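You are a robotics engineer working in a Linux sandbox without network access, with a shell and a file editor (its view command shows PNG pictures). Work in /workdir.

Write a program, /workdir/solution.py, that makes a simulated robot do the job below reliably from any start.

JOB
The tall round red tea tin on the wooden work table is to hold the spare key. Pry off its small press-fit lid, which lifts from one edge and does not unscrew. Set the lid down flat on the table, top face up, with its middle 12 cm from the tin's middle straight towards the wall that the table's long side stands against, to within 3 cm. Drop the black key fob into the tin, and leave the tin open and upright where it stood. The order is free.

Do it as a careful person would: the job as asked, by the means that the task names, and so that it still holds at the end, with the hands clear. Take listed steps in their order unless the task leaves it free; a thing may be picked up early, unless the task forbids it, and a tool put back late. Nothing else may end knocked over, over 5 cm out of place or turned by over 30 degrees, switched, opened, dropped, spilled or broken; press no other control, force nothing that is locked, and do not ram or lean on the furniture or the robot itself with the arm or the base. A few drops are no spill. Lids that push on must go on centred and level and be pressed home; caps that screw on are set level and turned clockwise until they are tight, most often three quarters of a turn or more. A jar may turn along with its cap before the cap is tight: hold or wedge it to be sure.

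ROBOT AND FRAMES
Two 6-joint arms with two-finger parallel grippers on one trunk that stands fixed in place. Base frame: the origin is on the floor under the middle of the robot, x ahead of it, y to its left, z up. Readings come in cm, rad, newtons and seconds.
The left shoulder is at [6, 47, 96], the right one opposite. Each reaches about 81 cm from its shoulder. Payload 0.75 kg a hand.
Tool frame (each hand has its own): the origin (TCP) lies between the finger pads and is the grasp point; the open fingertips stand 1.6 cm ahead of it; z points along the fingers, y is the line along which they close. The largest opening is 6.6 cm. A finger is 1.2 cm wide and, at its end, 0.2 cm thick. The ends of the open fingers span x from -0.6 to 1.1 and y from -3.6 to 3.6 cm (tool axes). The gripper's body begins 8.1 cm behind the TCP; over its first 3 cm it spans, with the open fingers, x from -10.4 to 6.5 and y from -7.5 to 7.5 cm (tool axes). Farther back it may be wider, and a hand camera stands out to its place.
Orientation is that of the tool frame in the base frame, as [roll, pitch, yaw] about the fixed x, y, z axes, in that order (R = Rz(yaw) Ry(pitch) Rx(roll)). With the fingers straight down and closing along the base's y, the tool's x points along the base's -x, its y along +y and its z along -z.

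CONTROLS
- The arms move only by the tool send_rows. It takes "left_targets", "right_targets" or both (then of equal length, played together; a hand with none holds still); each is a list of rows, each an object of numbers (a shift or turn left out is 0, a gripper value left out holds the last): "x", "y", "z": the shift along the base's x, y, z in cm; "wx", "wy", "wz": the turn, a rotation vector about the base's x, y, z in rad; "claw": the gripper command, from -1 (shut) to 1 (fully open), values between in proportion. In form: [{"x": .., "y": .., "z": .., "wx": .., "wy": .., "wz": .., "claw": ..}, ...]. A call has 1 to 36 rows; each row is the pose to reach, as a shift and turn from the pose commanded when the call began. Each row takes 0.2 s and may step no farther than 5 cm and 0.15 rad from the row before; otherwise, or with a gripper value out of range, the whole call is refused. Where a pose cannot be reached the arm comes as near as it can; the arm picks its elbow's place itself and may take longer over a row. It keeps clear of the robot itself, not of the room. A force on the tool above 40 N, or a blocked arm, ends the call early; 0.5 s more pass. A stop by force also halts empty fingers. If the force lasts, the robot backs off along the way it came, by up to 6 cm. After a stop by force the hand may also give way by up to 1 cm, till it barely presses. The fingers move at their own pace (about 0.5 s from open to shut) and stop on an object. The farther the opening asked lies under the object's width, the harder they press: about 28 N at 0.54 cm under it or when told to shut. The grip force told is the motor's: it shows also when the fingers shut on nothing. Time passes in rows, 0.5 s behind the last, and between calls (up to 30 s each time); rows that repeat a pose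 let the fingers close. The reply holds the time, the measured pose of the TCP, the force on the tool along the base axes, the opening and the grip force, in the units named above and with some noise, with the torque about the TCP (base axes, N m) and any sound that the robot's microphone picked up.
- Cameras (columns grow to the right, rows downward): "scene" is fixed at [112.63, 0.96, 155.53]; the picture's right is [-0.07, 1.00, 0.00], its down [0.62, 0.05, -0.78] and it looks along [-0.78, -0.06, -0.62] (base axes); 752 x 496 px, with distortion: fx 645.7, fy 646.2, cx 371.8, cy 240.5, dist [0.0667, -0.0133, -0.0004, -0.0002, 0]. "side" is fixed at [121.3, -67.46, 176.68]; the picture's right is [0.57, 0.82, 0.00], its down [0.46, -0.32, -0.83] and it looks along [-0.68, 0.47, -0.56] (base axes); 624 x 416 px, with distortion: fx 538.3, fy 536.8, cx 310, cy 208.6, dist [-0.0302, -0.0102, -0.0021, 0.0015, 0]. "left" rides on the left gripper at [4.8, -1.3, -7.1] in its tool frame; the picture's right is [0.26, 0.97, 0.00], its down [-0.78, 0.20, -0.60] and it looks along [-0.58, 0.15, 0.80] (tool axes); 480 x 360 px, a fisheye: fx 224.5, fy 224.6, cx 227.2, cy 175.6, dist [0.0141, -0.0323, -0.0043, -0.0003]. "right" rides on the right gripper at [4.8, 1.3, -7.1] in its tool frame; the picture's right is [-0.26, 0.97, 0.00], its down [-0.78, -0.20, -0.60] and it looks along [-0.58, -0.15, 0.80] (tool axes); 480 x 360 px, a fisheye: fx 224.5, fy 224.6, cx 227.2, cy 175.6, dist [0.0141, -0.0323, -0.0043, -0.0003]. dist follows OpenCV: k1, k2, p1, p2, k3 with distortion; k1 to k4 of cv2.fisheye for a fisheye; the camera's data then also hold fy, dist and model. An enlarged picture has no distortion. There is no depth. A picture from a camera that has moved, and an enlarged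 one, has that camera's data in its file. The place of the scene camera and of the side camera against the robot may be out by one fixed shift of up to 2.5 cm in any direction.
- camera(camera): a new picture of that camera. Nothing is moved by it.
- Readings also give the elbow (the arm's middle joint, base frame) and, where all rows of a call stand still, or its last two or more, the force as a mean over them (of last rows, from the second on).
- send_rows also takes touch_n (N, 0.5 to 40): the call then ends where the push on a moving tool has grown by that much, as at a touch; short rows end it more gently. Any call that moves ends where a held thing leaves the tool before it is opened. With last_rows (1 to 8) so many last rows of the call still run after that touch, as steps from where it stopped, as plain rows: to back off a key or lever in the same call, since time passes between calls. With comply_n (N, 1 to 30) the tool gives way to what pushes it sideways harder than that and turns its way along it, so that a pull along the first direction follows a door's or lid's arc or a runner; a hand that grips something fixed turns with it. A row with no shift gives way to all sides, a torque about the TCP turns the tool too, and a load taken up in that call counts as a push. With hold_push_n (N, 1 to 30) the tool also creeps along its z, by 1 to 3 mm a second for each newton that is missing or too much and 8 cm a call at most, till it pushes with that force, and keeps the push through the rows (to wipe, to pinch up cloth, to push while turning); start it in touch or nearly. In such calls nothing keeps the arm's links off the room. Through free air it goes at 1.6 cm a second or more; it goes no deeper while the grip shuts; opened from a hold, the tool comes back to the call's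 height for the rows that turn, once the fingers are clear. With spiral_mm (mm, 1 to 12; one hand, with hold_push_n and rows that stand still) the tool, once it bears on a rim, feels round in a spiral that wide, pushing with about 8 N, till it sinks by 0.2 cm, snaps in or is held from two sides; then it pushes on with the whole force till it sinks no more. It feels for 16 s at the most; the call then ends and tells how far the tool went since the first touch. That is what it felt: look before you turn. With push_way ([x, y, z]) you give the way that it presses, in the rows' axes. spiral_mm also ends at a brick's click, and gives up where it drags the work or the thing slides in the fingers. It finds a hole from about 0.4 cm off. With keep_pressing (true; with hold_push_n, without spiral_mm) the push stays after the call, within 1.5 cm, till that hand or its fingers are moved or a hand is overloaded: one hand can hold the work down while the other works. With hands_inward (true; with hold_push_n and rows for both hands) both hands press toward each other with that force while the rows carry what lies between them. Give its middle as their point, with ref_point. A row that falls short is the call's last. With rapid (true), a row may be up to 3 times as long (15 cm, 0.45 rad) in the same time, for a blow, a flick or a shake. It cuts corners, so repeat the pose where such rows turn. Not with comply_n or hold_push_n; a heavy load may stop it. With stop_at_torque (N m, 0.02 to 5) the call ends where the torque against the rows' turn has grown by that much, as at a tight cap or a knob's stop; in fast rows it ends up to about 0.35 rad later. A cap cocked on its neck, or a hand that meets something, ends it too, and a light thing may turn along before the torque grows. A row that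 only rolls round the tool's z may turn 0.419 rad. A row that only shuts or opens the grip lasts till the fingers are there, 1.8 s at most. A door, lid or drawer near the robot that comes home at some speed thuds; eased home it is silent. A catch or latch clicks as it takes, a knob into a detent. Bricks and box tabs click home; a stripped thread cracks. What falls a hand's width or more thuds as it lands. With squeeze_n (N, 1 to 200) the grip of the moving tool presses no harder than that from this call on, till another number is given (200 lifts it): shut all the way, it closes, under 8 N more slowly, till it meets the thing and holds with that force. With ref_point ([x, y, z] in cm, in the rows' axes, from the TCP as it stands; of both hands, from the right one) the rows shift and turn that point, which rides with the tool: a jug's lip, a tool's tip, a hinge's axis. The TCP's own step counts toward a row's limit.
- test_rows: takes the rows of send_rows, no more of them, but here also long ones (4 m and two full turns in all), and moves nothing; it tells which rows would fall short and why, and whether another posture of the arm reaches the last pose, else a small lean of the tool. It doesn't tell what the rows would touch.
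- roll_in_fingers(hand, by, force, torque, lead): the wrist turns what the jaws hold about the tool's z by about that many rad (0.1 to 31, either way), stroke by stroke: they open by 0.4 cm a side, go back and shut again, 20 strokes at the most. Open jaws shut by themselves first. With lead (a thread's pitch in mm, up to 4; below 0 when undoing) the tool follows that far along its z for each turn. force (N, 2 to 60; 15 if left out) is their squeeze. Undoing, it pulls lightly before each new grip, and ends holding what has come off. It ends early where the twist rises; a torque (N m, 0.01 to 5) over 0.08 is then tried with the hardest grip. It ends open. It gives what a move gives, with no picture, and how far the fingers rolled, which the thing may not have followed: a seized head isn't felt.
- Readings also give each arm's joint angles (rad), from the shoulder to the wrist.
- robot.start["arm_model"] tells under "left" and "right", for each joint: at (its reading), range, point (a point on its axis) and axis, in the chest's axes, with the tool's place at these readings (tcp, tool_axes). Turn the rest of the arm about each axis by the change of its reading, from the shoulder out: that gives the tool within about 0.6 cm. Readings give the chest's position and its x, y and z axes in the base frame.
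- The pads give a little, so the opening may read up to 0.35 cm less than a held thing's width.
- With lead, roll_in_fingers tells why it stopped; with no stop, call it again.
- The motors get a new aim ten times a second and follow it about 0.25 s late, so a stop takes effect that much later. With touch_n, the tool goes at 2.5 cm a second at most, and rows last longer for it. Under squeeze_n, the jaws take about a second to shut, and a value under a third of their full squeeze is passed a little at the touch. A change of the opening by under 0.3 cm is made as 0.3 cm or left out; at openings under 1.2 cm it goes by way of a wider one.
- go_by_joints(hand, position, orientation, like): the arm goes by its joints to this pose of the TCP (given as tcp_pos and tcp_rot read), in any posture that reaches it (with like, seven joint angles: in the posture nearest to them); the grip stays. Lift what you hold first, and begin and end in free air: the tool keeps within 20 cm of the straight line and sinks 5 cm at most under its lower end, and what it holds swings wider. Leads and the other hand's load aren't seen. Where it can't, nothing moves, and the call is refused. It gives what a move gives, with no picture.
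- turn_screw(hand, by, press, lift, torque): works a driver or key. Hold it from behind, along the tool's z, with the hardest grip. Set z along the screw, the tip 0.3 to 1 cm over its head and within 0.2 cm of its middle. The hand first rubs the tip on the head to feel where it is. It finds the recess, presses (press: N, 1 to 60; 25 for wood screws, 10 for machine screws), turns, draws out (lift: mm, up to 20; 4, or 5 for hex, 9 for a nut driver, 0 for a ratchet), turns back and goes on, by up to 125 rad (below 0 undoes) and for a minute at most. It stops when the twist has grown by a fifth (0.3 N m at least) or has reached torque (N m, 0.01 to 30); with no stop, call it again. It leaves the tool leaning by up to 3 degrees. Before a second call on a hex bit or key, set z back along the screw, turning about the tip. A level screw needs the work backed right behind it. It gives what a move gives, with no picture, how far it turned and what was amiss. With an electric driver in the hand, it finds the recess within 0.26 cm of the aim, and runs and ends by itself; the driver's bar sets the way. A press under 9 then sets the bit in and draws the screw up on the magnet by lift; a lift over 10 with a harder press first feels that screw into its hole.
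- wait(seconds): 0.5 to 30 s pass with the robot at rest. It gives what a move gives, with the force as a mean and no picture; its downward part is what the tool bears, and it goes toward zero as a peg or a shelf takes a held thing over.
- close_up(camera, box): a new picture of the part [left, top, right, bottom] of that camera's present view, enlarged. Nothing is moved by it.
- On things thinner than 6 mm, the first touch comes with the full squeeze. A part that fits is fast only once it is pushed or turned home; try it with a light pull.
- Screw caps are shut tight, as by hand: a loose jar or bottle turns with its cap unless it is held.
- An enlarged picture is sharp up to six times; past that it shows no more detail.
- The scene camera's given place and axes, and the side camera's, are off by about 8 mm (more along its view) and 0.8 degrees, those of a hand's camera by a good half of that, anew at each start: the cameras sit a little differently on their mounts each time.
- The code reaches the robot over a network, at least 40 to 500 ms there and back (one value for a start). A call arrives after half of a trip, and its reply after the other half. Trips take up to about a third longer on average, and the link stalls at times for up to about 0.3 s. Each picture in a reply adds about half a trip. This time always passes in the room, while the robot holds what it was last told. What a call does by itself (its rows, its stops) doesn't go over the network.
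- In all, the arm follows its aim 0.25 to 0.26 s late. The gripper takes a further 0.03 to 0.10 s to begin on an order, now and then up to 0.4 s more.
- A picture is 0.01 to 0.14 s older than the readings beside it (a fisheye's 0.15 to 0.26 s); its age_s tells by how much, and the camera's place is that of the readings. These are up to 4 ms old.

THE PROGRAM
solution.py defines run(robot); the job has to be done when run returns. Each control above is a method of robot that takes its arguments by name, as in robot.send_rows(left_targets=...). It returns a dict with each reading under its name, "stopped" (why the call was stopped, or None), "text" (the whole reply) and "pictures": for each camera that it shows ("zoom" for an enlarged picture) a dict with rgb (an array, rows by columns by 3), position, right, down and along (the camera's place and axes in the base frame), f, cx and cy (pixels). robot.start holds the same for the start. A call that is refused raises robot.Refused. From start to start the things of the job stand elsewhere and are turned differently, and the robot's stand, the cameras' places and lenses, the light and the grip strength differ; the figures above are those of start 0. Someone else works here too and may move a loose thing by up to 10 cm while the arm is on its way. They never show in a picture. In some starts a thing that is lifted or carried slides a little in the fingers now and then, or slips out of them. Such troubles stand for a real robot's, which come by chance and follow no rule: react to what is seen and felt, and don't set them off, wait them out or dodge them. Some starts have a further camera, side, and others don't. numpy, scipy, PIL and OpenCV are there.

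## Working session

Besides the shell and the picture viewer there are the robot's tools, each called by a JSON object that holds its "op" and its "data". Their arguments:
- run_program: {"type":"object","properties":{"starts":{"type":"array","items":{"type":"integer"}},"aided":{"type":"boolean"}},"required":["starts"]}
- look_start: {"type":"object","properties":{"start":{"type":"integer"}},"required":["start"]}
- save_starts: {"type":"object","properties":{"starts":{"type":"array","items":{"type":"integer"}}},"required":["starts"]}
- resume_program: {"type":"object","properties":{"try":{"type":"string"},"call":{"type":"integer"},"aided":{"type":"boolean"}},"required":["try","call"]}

Start 0 reads:
time: 0.0
left_tcp_pos: [27.86, 21.93, 115.29]
left_tcp_rot: [3.134, -0.005, 3.142]
left_wrist_force: [-0.5, 0.0, -0.2]
left_wrist_torque: [-0.01, 0.03, 0.02]
left_opening: 6.59
left_grip_force: 0.0
left_joint angles: [0.853, -0.037, 0.0, 1.3, 0.0, 1.888, 0.852]
left_elbow: [9.21, 43.3, 126.2]
right_tcp_pos: [30.06, -47.02, 115.87]
right_tcp_rot: [-3.14, -0.003, -3.14]
right_wrist_force: [0.1, 1.0, 0.7]
right_wrist_torque: [-0.02, 0.08, 0.0]
right_opening: 6.59
right_grip_force: 0.0
right_joint angles: [0.0, -0.337, 0.0, 1.583, -0.002, 1.899, -0.003]
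right_elbow: [1.69, -46.98, 126.31]
chest position: [-0.01, -0.01, 96.0]
chest axes: [[1.0, 0.0, 0.0], [0.0, 1.0, 0.0], [0.0, 0.0, 1.0]]
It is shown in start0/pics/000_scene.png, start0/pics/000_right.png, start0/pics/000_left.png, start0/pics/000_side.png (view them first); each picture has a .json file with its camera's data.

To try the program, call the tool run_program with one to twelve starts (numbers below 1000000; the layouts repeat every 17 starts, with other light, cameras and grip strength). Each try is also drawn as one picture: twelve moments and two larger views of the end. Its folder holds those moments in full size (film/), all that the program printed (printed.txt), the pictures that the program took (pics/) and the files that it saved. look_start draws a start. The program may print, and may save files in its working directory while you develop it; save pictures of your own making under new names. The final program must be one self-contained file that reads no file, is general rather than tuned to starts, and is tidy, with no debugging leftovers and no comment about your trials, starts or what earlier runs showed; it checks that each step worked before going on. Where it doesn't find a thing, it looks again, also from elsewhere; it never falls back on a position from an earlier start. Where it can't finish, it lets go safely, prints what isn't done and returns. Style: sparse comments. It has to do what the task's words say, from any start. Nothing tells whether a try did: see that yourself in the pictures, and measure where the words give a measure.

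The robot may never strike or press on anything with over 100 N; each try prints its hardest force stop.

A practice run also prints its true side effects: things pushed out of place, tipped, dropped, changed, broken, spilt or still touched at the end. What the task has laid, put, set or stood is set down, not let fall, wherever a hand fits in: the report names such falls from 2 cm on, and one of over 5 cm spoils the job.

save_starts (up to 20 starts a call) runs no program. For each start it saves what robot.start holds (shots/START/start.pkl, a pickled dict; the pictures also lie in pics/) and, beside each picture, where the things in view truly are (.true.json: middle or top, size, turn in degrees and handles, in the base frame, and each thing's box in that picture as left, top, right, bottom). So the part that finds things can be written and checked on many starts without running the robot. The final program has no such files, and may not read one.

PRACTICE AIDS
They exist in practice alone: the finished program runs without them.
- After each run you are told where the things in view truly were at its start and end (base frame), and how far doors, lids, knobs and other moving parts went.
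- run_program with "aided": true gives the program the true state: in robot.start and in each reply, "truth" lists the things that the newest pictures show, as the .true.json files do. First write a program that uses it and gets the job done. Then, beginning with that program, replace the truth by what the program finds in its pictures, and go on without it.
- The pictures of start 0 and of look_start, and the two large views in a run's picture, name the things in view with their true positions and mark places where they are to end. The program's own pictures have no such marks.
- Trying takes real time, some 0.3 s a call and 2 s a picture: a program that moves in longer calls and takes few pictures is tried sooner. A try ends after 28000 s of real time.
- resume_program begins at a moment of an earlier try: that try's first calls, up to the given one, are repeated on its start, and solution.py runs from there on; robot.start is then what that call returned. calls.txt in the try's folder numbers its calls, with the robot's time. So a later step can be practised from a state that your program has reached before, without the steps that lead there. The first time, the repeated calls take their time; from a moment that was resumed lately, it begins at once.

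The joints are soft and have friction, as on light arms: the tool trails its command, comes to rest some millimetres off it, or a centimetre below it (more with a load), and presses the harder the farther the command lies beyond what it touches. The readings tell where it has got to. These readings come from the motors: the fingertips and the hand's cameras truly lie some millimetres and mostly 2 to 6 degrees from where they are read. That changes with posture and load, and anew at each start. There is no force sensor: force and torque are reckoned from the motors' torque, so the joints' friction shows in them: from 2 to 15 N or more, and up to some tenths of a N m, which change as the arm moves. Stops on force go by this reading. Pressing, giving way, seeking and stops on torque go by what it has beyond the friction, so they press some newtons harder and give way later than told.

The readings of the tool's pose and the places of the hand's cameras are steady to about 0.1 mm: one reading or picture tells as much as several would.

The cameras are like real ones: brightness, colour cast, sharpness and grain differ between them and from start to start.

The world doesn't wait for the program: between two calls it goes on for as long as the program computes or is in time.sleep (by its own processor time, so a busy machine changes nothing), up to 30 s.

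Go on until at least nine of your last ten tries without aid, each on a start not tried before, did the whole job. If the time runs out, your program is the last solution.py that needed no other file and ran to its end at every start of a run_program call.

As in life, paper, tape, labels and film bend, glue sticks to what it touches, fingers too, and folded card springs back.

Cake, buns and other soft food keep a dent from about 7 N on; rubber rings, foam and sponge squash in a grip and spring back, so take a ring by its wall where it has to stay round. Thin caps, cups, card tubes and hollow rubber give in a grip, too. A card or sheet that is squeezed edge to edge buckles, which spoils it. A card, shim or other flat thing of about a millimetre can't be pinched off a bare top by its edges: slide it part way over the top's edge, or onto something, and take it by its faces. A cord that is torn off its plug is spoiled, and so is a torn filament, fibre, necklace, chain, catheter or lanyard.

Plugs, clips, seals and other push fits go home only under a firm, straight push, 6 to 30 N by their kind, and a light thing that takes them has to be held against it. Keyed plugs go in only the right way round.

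```bash
cd /workdir; ls -laR . | head -50; cat start0/pics/*.json; nproc; free -g; python3 -c "import cv2,scipy,numpy;print(cv2.__version__,scipy.__version__,numpy.__version__)"
```

```text
.:
total 16
drwxr-xr-x  4 agent agent 4096 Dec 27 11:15 .
drwxr-xr-x 22 root  root  4096 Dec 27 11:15 ..
drwxr-xr-x  2 agent agent 4096 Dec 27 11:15 pics
drwxr-xr-x  3 agent agent 4096 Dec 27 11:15 start0

./pics:
total 8
drwxr-xr-x 2 agent agent 4096 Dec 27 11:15 .
drwxr-xr-x 4 agent agent 4096 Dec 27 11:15 ..

./start0:
total 12
drwxr-xr-x 3 agent agent 4096 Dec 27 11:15 .
drwxr-xr-x 4 agent agent 4096 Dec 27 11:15 ..
drwxr-xr-x 2 agent agent 4096 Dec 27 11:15 pics

./start0/pics:
total 1200
drwxr-xr-x 2 agent agent   4096 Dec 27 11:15 .
drwxr-xr-x 3 agent agent   4096 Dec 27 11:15 ..
-rw-r--r-- 1 agent agent    273 Jan  1  1970 000_left.json
-rw-r--r-- 1 agent agent 242536 Jan  1  1970 000_left.png
-rw-r--r-- 1 agent agent    277 Jan  1  1970 000_right.json
-rw-r--r-- 1 agent agent 251044 Jan  1  1970 000_right.png
-rw-r--r-- 1 agent agent    276 Jan  1  1970 000_scene.json
-rw-r--r-- 1 agent agent 407435 Jan  1  1970 000_scene.png
-rw-r--r-- 1 agent agent    274 Jan  1  1970 000_side.json
-rw-r--r-- 1 agent agent 293730 Jan  1  1970 000_side.png
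{"position": [22.99, 20.68, 122.43], "right": [-0.256, 0.9666, 0.0085], "down": [0.7787, 0.2011, 0.5944], "along": [0.5728, 0.1588, -0.8041], "f": 224.5, "cx": 227.2, "cy": 175.6, "fy": 224.6, "dist": [0.0141, -0.0323, -0.0043, -0.0003], "model": "fisheye", "age_s": 0.181}{"position": [25.36, -45.75, 122.99], "right": [0.2534, 0.9673, -0.0022], "down": [0.7785, -0.2026, 0.5941], "along": [0.5742, -0.1522, -0.8045], "f": 224.5, "cx": 227.2, "cy": 175.6, "fy": 224.6, "dist": [0.0141, -0.0323, -0.0043, -0.0003], "model": "fisheye", "age_s": 0.182}{"position": [112.63, 0.96, 155.53], "right": [-0.0731, 0.9973, 0.0], "down": [0.6221, 0.0456, -0.7816], "along": [-0.7795, -0.0571, -0.6238], "f": 645.7, "cx": 371.8, "cy": 240.5, "fy": 646.2, "dist": [0.0667, -0.0133, -0.0004, -0.0002, 0], "model": "radial", "age_s": 0.069}{"position": [121.3, -67.46, 176.68], "right": [0.5695, 0.822, 0.0], "down": [0.4595, -0.3184, -0.8292], "along": [-0.6815, 0.4722, -0.559], "f": 538.3, "cx": 310.0, "cy": 208.6, "fy": 536.8, "dist": [-0.0302, -0.0102, -0.0021, 0.0015, 0], "model": "radial", "age_s": 0.098}2
               total        used        free      shared  buff/cache   available
Mem:               3           0           3           0           0           3
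Swap:              0           0           0
4.12.0 1.16.1 2.3.5
```

View /workdir/start0/pics/000_scene.png

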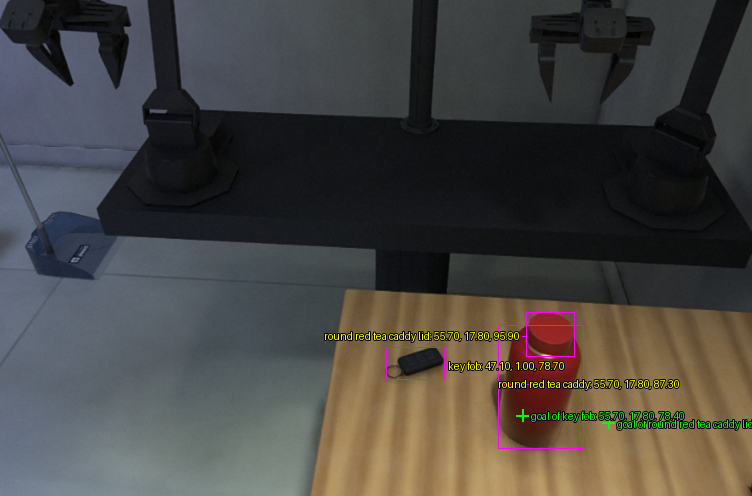

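View /workdir/start0/pics/000_right.png

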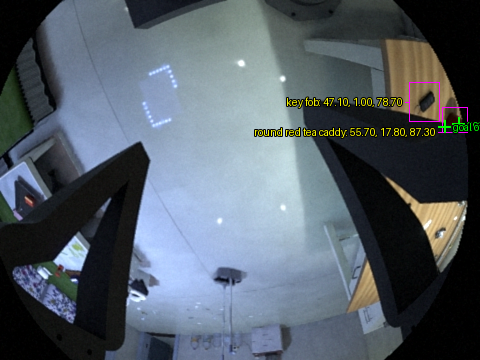

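View /workdir/start0/pics/000_left.png

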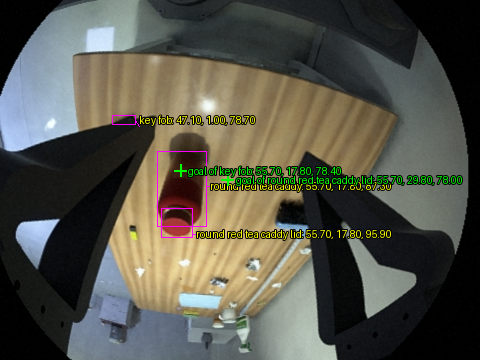

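View /workdir/start0/pics/000_side.png

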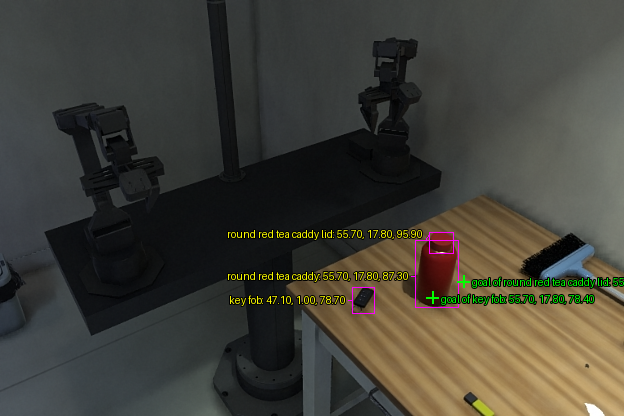

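{"op": "save_starts", "data": {"starts": [0,1,2,3,4,5,6,7,8,9,10,11,12,13,14,15,16]}}

```text
shots/0: start.pkl, pics/000_scene.true.json, pics/000_right.true.json, pics/000_left.true.json, pics/000_side.true.json
shots/1: start.pkl, pics/000_scene.true.json, pics/000_right.true.json, pics/000_left.true.json, pics/000_side.true.json
shots/2: start.pkl, pics/000_scene.true.json, pics/000_right.true.json, pics/000_left.true.json, pics/000_side.true.json
shots/3: start.pkl, pics/000_scene.true.json, pics/000_right.true.json, pics/000_left.true.json, pics/000_side.true.json
shots/4: start.pkl, pics/000_scene.true.json, pics/000_right.true.json, pics/000_left.true.json, pics/000_side.true.json
shots/5: start.pkl, pics/000_scene.true.json, pics/000_right.true.json, pics/000_left.true.json, pics/000_side.true.json
shots/6: start.pkl, pics/000_scene.true.json, pics/000_right.true.json, pics/000_left.true.json, pics/000_side.true.json
shots/7: start.pkl, pics/000_scene.true.json, pics/000_right.true.json, pics/000_left.true.json, pics/000_side.true.json
shots/8: start.pkl, pics/000_scene.true.json, pics/000_right.true.json, pics/000_left.true.json, pics/000_side.true.json
shots/9: start.pkl, pics/000_scene.true.json, pics/000_right.true.json, pics/000_left.true.json, pics/000_side.true.json
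shots/10: start.pkl, pics/000_scene.true.json, pics/000_right.true.json, pics/000_left.true.json, pics/000_side.true.json
shots/11: start.pkl, pics/000_scene.true.json, pics/000_right.true.json, pics/000_left.true.json, pics/000_side.true.json
shots/12: start.pkl, pics/000_scene.true.json, pics/000_right.true.json, pics/000_left.true.json, pics/000_side.true.json
shots/13: start.pkl, pics/000_scene.true.json, pics/000_right.true.json, pics/000_left.true.json, pics/000_side.true.json
shots/14: start.pkl, pics/000_scene.true.json, pics/000_right.true.json, pics/000_left.true.json, pics/000_side.true.json
shots/15: start.pkl, pics/000_scene.true.json, pics/000_right.true.json, pics/000_left.true.json, pics/000_side.true.json
shots/16: start.pkl, pics/000_scene.true.json, pics/000_right.true.json, pics/000_left.true.json, pics/000_side.true.json
```

```bash
cd /workdir; ls shots/0 shots/0/pics; cat shots/0/pics/000_scene.true.json; echo; cat shots/0/pics/000_left.true.json; echo; python3 -c "
import pickle,pprint
d=pickle.load(open('shots/0/start.pkl','rb'))
for k,v in d.items():
    if k=='pictures':
        for c,p in v.items(): print(c,{a:(b if a!='rgb' else b.shape) for a,b in p.items()})
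    else: print(k); pprint.pprint(v,width=200)
"
```

```text
shots/0:
pics
start.pkl

shots/0/pics:
000_left.json
000_left.png
000_left.true.json
000_right.json
000_right.png
000_right.true.json
000_scene.json
000_scene.png
000_scene.true.json
000_side.json
000_side.png
000_side.true.json
{"time_s": 0.0, "things": [{"name": "round red tea caddy", "centre": [55.7, 17.8, 87.3], "size": [8.8, 8.8, 18.6], "yaw": -180.0, "tilt": 0, "foot_top_z": [78.0, 96.6], "box": [498, 325, 583, 448]}, {"name": "round red tea caddy lid", "centre": [55.7, 17.8, 95.9], "size": [5.4, 5.4, 2.2], "yaw": -180.0, "tilt": 0, "foot_top_z": [94.8, 97.0], "box": [526, 312, 574, 356]}, {"name": "work table", "top": [105.0, 40.5, 78.0], "size": [144.0, 52.0], "yaw": -180.0}, {"name": "key fob", "centre": [47.1, 1.0, 78.7], "size": [9.4, 3.4, 1.5], "yaw": -63.0, "tilt": 0, "foot_top_z": [78.0, 79.5], "box": [386, 347, 444, 379]}, {"name": "round caddy", "top": [55.7, 17.8, 78.4], "size": [6.1, 6.1], "yaw": -180.0}]}
{"time_s": 0.0, "things": [{"name": "round red tea caddy", "centre": [55.7, 17.8, 87.3], "size": [8.8, 8.8, 18.6], "yaw": -180.0, "tilt": 0, "foot_top_z": [78.0, 96.6], "box": [157, 151, 206, 226]}, {"name": "round red tea caddy lid", "centre": [55.7, 17.8, 95.9], "size": [5.4, 5.4, 2.2], "yaw": -180.0, "tilt": 0, "foot_top_z": [94.8, 97.0], "box": [161, 208, 192, 237]}, {"name": "work table", "top": [105.0, 40.5, 78.0], "size": [144.0, 52.0], "yaw": -180.0}, {"name": "key fob", "centre": [47.1, 1.0, 78.7], "size": [9.4, 3.4, 1.5], "yaw": -63.0, "tilt": 0, "foot_top_z": [78.0, 79.5], "box": [112, 115, 135, 124]}, {"name": "round caddy", "top": [55.7, 17.8, 78.4], "size": [6.1, 6.1], "yaw": -180.0}]}
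stopped
None
text
('time: 0.0\n'
 'left_tcp_pos: [27.86, 21.93, 115.29]\n'
 'left_tcp_rot: [3.134, -0.005, 3.142]\n'
 'left_wrist_force: [-0.5, 0.0, -0.2]\n'
 'left_wrist_torque: [-0.01, 0.03, 0.02]\n'
 'left_opening: 6.59\n'
 'left_grip_force: 0.0\n'
 'left_joint angles: [0.853, -0.037, 0.0, 1.3, 0.0, 1.888, 0.852]\n'
 'left_elbow: [9.21, 43.3, 126.2]\n'
 'right_tcp_pos: [30.06, -47.02, 115.87]\n'
 'right_tcp_rot: [-3.14, -0.003, -3.14]\n'
 'right_wrist_force: [0.1, 1.0, 0.7]\n'
 'right_wrist_torque: [-0.02, 0.08, 0.0]\n'
 'right_opening: 6.59\n'
 'right_grip_force: 0.0\n'
 'right_joint angles: [0.0, -0.337, 0.0, 1.583, -0.002, 1.899, -0.003]\n'
 'right_elbow: [1.69, -46.98, 126.31]\n'
 'chest position: [-0.01, -0.01, 96.0]\n'
 'chest axes: [[1.0, 0.0, 0.0], [0.0, 1.0, 0.0], [0.0, 0.0, 1.0]]')
time
0.0
left_tcp_pos
[27.86, 21.93, 115.29]
left_tcp_rot
[3.134, -0.005, 3.142]
left_wrist_force
[-0.5, 0.0, -0.2]
left_wrist_torque
[-0.01, 0.03, 0.02]
left_opening
6.59
left_grip_force
0.0
left_joint angles
[0.853, -0.037, 0.0, 1.3, 0.0, 1.888, 0.852]
left_elbow
[9.21, 43.3, 126.2]
right_tcp_pos
[30.06, -47.02, 115.87]
right_tcp_rot
[-3.14, -0.003, -3.14]
right_wrist_force
[0.1, 1.0, 0.7]
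right_wrist_torque
[-0.02, 0.08, 0.0]
right_opening
6.59
right_grip_force
0.0
right_joint angles
[0.0, -0.337, 0.0, 1.583, -0.002, 1.899, -0.003]
right_elbow
[1.69, -46.98, 126.31]
chest position
[-0.01, -0.01, 96.0]
chest axes
[[1.0, 0.0, 0.0], [0.0, 1.0, 0.0], [0.0, 0.0, 1.0]]
scene {'position': array([112.63,   0.96, 155.53]), 'right': array([-0.0731,  0.9973,  0.    ]), 'down': array([ 0.6221,  0.0456, -0.7816]), 'along': array([-0.7795, -0.0571, -0.6238]), 'f': 645.7, 'cx': 371.8, 'cy': 240.5, 'fy': 646.2, 'dist': array([ 0.0667, -0.0133, -0.0004, -0.0002,  0.    ]), 'model': 'radial', 'age_s': 0.069, 'rgb': (496, 752, 3)}
right {'position': array([ 25.36, -45.75, 122.99]), 'right': array([ 0.2534,  0.9673, -0.0022]), 'down': array([ 0.7785, -0.2026,  0.5941]), 'along': array([ 0.5742, -0.1522, -0.8045]), 'f': 224.5, 'cx': 227.2, 'cy': 175.6, 'fy': 224.6, 'dist': array([ 0.0141, -0.0323, -0.0043, -0.0003]), 'model': 'fisheye', 'age_s': 0.182, 'rgb': (360, 480, 3)}
left {'position': array([ 22.99,  20.68, 122.43]), 'right': array([-0.256 ,  0.9666,  0.0085]), 'down': array([0.7787, 0.2011, 0.5944]), 'along': array([ 0.5728,  0.1588, -0.8041]), 'f': 224.5, 'cx': 227.2, 'cy': 175.6, 'fy': 224.6, 'dist': array([ 0.0141, -0.0323, -0.0043, -0.0003]), 'model': 'fisheye', 'age_s': 0.181, 'rgb': (360, 480, 3)}
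side {'position': array([121.3 , -67.46, 176.68]), 'right': array([0.5695, 0.822 , 0.    ]), 'down': array([ 0.4595, -0.3184, -0.8292]), 'along': array([-0.6815,  0.4722, -0.559 ]), 'f': 538.3, 'cx': 310.0, 'cy': 208.6, 'fy': 536.8, 'dist': array([-0.0302, -0.0102, -0.0021,  0.0015,  0.    ]), 'model': 'radial', 'age_s': 0.098, 'rgb': (416, 624, 3)}
arm_model
{'left': {'at': [0.85382, -0.03648, 0.0, 1.29975, -0.00035, 1.8881, 0.85242],
          'axis': [[0.0, 0.0, -1.0], [0.7538, 0.6571, 0.0], [0.0, 0.0, 0.0], [0.7538, 0.6571, 0.0], [-0.6263, 0.7184, -0.3027], [0.7537, 0.6572, 0.0004], [0.0061, -0.0077, 1.0]],
          'point': [[6.0, 47.0, -4.8], [6.0, 47.0, 0.0], [6.0, 47.0, 0.0], [9.19, 43.34, 30.2], [21.72, 28.97, 36.25], [27.98, 21.79, 39.28], [27.92, 21.87, 28.8]],
          'range': [[-3.05433, 3.05433], [-1.81514, 1.22173], [0.0, 0.0], [0.03491, 3.10669], [-3.05433, 3.05433], [-1.8326, 2.19911], [-3.05433, 3.05433]],
          'slides': [False, False, False, False, False, False, False],
          'tcp': [27.87, 21.94, 19.3],
          'tool_axes': [[-1.0, 0.0004, 0.0054], [0.0004, 1.0, 0.0077], [-0.0054, 0.0077, -1.0]]},
 'right': {'at': [0.00052, -0.3365, 0.0, 1.58301, -0.0014, 1.89979, -0.00332],
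           'axis': [[0.0, 0.0, 1.0], [-0.0006, 1.0, 0.0], [0.0, 0.0, 0.0], [-0.0006, 1.0, 0.0], [0.9479, 0.0006, 0.3185], [-0.0001, 1.0, -0.0014], [-0.0048, -0.0014, -1.0]],
           'point': [[6.0, -47.0, -4.81], [6.0, -47.0, 0.0], [6.0, -47.0, 0.0], [1.72, -47.0, 30.28], [20.68, -46.99, 36.65], [30.16, -46.99, 39.84], [30.11, -47.0, 29.36]],
           'range': [[-3.05433, 3.05433], [-1.81514, 1.22173], [0.0, 0.0], [0.03491, 3.10669], [-3.05433, 3.05433], [-1.8326, 2.19911], [-3.05433, 3.05433]],
           'slides': [False, False, False, False, False, False, False],
           'tcp': [30.07, -47.01, 19.86],
           'tool_axes': [[-1.0, -0.0026, 0.004], [-0.0026, 1.0, -0.0013], [-0.004, -0.0014, -1.0]]}}
```

```bash
cd /workdir; cat > ov.py <<'E'
import pickle,json,glob,numpy as np,cv2
for s in range(17):
    d=pickle.load(open(f'shots/{s}/start.pkl','rb'))
    th={}
    for f in glob.glob(f'shots/{s}/pics/*.true.json'):
        for t in json.load(open(f))['things']: th[t['name']]=t
    print(s,list(d['pictures']),d['left_tcp_pos'],d['right_tcp_pos'],d['chest position'],d['pictures']['scene']['position'], d['pictures']['scene']['rgb'].shape)
    for n,t in th.items(): print('    ',n,t.get('centre',t.get('top')),t['size'],t['yaw'])
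for cam,sz in (('scene',(500,330)),('left',(400,300)),('right',(400,300)),('side',(500,330))):
    ims=[]
    for s in range(17):
        d=pickle.load(open(f'shots/{s}/start.pkl','rb'))
        im=d['pictures'][cam]['rgb'][:,:,::-1] if cam in d['pictures'] else np.zeros((10,10,3),np.uint8)
        im=cv2.resize(im,sz,interpolation=cv2.INTER_AREA); cv2.putText(im,str(s),(5,25),0,0.8,(0,255,255),2); ims.append(im)
    while len(ims)%4: ims.append(ims[0]*0)
    cv2.imwrite(f'pics/all_{cam}.png',np.vstack([np.hstack(ims[i:i+4]) for i in range(0,len(ims),4)]))
E
python3 ov.py
```

```text
0 ['scene', 'right', 'left', 'side'] [27.86, 21.93, 115.29] [30.06, -47.02, 115.87] [-0.01, -0.01, 96.0] [112.63   0.96 155.53] (496, 752, 3)
     round red tea caddy [55.7, 17.8, 87.3] [8.8, 8.8, 18.6] -180.0
     round red tea caddy lid [55.7, 17.8, 95.9] [5.4, 5.4, 2.2] -180.0
     work table [105.0, 40.5, 78.0] [144.0, 52.0] -180.0
     key fob [47.1, 1.0, 78.7] [9.4, 3.4, 1.5] -63.0
     round caddy [55.7, 17.8, 78.4] [6.1, 6.1] -180.0
1 ['scene', 'right', 'left', 'side'] [27.17, 22.76, 115.31] [28.13, -7.03, 115.13] [0.0, -0.01, 96.01] [ 67.32 -30.88 159.6 ] (496, 752, 3)
     round red tea caddy [56.2, 12.1, 87.3] [8.8, 8.8, 18.6] 180.0
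     round red tea caddy lid [56.2, 12.1, 95.9] [5.4, 5.4, 2.2] 180.0
     work table [100.0, 35.5, 78.0] [144.0, 52.0] 180.0
     key fob [35.3, 7.9, 78.7] [9.4, 3.4, 1.5] 145.0
2 ['scene', 'right', 'left', 'side'] [30.59, 28.61, 115.3] [30.05, -47.04, 115.84] [-0.01, 0.0, 96.0] [ 86.94 -28.49 161.3 ] (496, 752, 3)
     round red tea caddy [42.1, 12.1, 87.3] [8.8, 8.8, 18.6] -180.0
     round red tea caddy lid [42.1, 12.1, 95.9] [5.4, 5.4, 2.2] -180.0
     work table [100.0, 35.5, 78.0] [144.0, 52.0] -180.0
     key fob [34.8, -3.0, 78.7] [9.4, 3.4, 1.5] 172.0
     round caddy [42.1, 12.1, 78.4] [6.1, 6.1] -180.0
3 ['scene', 'right', 'left', 'side'] [28.64, 42.0, 115.42] [30.05, -47.0, 115.83] [-0.0, 0.02, 95.98] [ 84.52 -44.83 154.88] (496, 752, 3)
     round red tea caddy [35.7, 21.2, 87.3] [8.8, 8.8, 18.6] -180.0
     round red tea caddy lid [35.7, 21.2, 95.9] [5.4, 5.4, 2.2] -180.0
     work table [100.0, 35.5, 78.0] [144.0, 52.0] -180.0
     key fob [37.8, 7.8, 78.7] [9.4, 3.4, 1.5] 70.0
     round caddy [35.7, 21.2, 78.4] [6.1, 6.1] -180.0
4 ['scene', 'right', 'left', 'side'] [27.49, 22.28, 115.35] [30.09, -47.04, 115.82] [-0.01, -0.01, 96.01] [ 87.02  35.74 170.54] (496, 752, 3)
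     round red tea caddy [59.6, 22.3, 87.3] [8.8, 8.8, 18.6] -180.0
     round red tea caddy lid [59.6, 22.3, 95.9] [5.4, 5.4, 2.2] -180.0
     work table [100.0, 40.5, 78.0] [144.0, 52.0] -180.0
     key fob [37.3, 1.6, 78.7] [9.4, 3.4, 1.5] 44.0
     round caddy [59.6, 22.3, 78.4] [6.1, 6.1] -180.0
5 ['scene', 'right', 'left', 'side'] [29.18, 20.08, 115.35] [27.56, -9.03, 115.21] [-0.0, 0.0, 96.0] [ 98.5    5.71 147.53] (496, 752, 3)
     round red tea caddy [52.7, 9.2, 87.3] [8.8, 8.8, 18.6] -180.0
     round red tea caddy lid [52.7, 9.2, 95.9] [5.4, 5.4, 2.2] -180.0
     work table [105.0, 35.5, 78.0] [144.0, 52.0] -180.0
     key fob [48.5, -0.5, 78.7] [9.4, 3.4, 1.5] 17.0
6 ['scene', 'right', 'left', 'side'] [29.98, 44.0, 115.34] [30.01, -46.98, 115.8] [-0.01, -0.02, 96.01] [100.75 -18.71 146.82] (496, 752, 3)
     round red tea caddy [32.6, 23.3, 87.3] [8.8, 8.8, 18.6] -180.0
     round red tea caddy lid [32.6, 23.3, 95.9] [5.4, 5.4, 2.2] -180.0
     work table [100.0, 35.5, 78.0] [144.0, 52.0] -180.0
     key fob [28.4, 13.3, 78.7] [9.4, 3.4, 1.5] 144.0
7 ['scene', 'right', 'left', 'side'] [29.62, 35.82, 119.46] [30.05, -47.05, 115.85] [-0.01, -0.01, 96.01] [ 67.98 -49.45 170.2 ] (496, 752, 3)
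     round red tea caddy [33.9, 31.2, 87.3] [8.8, 8.8, 18.6] -180.0
     round red tea caddy lid [33.9, 31.2, 95.9] [5.4, 5.4, 2.2] -180.0
     work table [100.0, 35.5, 78.0] [144.0, 52.0] -180.0
     key fob [28.6, 11.8, 78.7] [9.4, 3.4, 1.5] -126.0
8 ['scene', 'right', 'left', 'side'] [31.92, 37.79, 117.51] [30.11, -46.99, 115.79] [0.0, 0.01, 96.0] [ 65.9  -44.43 172.1 ] (496, 752, 3)
     round red tea caddy [38.7, 19.1, 87.3] [8.8, 8.8, 18.6] -180.0
     round red tea caddy lid [38.7, 19.1, 95.9] [5.4, 5.4, 2.2] -180.0
     work table [100.0, 35.5, 78.0] [144.0, 52.0] -180.0
     key fob [44.2, 6.6, 78.7] [9.4, 3.4, 1.5] 111.0
     round caddy [38.7, 19.1, 78.4] [6.1, 6.1] -180.0
9 ['scene', 'right', 'left', 'side'] [29.64, 29.57, 115.34] [30.07, -47.0, 115.84] [0.0, 0.02, 96.01] [-19.86  16.27 163.4 ] (496, 752, 3)
     round red tea caddy [41.5, 13.7, 87.3] [8.8, 8.8, 18.6] -180.0
     round red tea caddy lid [41.5, 13.7, 95.9] [5.4, 5.4, 2.2] -180.0
     work table [100.0, 40.5, 78.0] [144.0, 52.0] -180.0
     key fob [28.6, -0.6, 78.7] [9.4, 3.4, 1.5] 8.0
     round caddy [41.5, 13.7, 78.4] [6.1, 6.1] -180.0
10 ['scene', 'right', 'left', 'side'] [25.75, 13.43, 115.26] [27.08, -10.41, 115.24] [-0.0, 0.01, 96.0] [ 79.38 -39.28 153.81] (496, 752, 3)
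     round red tea caddy [55.8, 2.6, 87.3] [8.8, 8.8, 18.6] 135.0
     round red tea caddy lid [55.8, 2.6, 95.9] [5.4, 5.4, 2.2] 135.0
     work table [117.0, -24.4, 78.0] [144.0, 52.0] 135.0
     key fob [43.0, -17.5, 78.7] [9.4, 3.4, 1.5] -4.0
11 ['scene', 'right', 'left', 'side'] [32.9, 36.16, 115.31] [30.0, -47.01, 115.85] [-0.02, 0.01, 96.01] [115.12 -53.18 181.57] (496, 752, 3)
     round red tea caddy [43.6, 20.7, 87.3] [8.8, 8.8, 18.6] -180.0
     round red tea caddy lid [43.6, 20.7, 95.9] [5.4, 5.4, 2.2] -180.0
     work table [105.0, 35.5, 78.0] [144.0, 52.0] -180.0
     key fob [49.9, 4.3, 78.7] [9.4, 3.4, 1.5] 106.0
     round caddy [43.6, 20.7, 78.4] [6.1, 6.1] -180.0
12 ['scene', 'right', 'left', 'side'] [29.26, 20.09, 115.29] [30.01, -47.01, 115.83] [-0.02, 0.02, 96.01] [ 22.53 -59.95 169.25] (496, 752, 3)
     round red tea caddy [61.5, 17.0, 87.3] [8.8, 8.8, 18.6] -180.0
     round red tea caddy lid [61.5, 17.0, 95.9] [5.4, 5.4, 2.2] -180.0
     work table [105.0, 40.5, 78.0] [144.0, 52.0] -180.0
     key fob [46.6, -3.1, 78.7] [9.4, 3.4, 1.5] -12.0
     round caddy [61.5, 17.0, 78.4] [6.1, 6.1] -180.0
13 ['scene', 'right', 'left', 'side'] [27.38, 22.54, 115.3] [30.06, -46.99, 115.81] [-0.01, -0.0, 96.01] [-27.95  28.39 151.4 ] (496, 752, 3)
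     round red tea caddy [38.0, 12.3, 87.3] [8.8, 8.8, 18.6] -180.0
     round red tea caddy lid [38.0, 12.3, 95.9] [5.4, 5.4, 2.2] -180.0
     work table [100.0, 35.5, 78.0] [144.0, 52.0] -180.0
     key fob [34.6, 1.1, 78.7] [9.4, 3.4, 1.5] -152.0
     round caddy [38.0, 12.3, 78.4] [6.1, 6.1] -180.0
14 ['scene', 'right', 'left', 'side'] [28.48, 42.08, 119.26] [30.04, -46.99, 115.84] [0.01, -0.01, 96.0] [ 91.93 -21.19 168.46] (496, 752, 3)
     round red tea caddy [42.2, 25.6, 87.3] [8.8, 8.8, 18.6] -180.0
     round red tea caddy lid [42.2, 25.6, 95.9] [5.4, 5.4, 2.2] -180.0
     work table [100.0, 40.5, 78.0] [144.0, 52.0] -180.0
     key fob [34.3, 12.0, 78.7] [9.4, 3.4, 1.5] 155.0
     round caddy [42.2, 25.6, 78.4] [6.1, 6.1] -180.0
15 ['scene', 'right', 'left', 'side'] [27.6, 31.45, 115.35] [30.02, -47.01, 115.84] [-0.01, -0.0, 95.99] [100.44 -24.44 167.21] (496, 752, 3)
     round red tea caddy [52.8, 23.1, 87.3] [8.8, 8.8, 18.6] -180.0
     round red tea caddy lid [52.8, 23.1, 95.9] [5.4, 5.4, 2.2] -180.0
     work table [100.0, 35.5, 78.0] [144.0, 52.0] -180.0
     key fob [29.3, 6.7, 78.7] [9.4, 3.4, 1.5] -79.0
     round caddy [52.8, 23.1, 78.4] [6.1, 6.1] -180.0
16 ['scene', 'right', 'left', 'side'] [25.81, 13.09, 115.28] [27.62, -8.99, 115.18] [0.01, -0.01, 96.01] [ 96.41   2.46 140.44] (496, 752, 3)
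     round red tea caddy [41.9, 0.5, 87.3] [8.8, 8.8, 18.6] 135.0
     round red tea caddy lid [41.9, 0.5, 95.9] [5.4, 5.4, 2.2] 135.0
     work table [110.0, -31.5, 78.0] [144.0, 52.0] 135.0
     key fob [33.9, -13.7, 78.7] [9.4, 3.4, 1.5] 59.0
```

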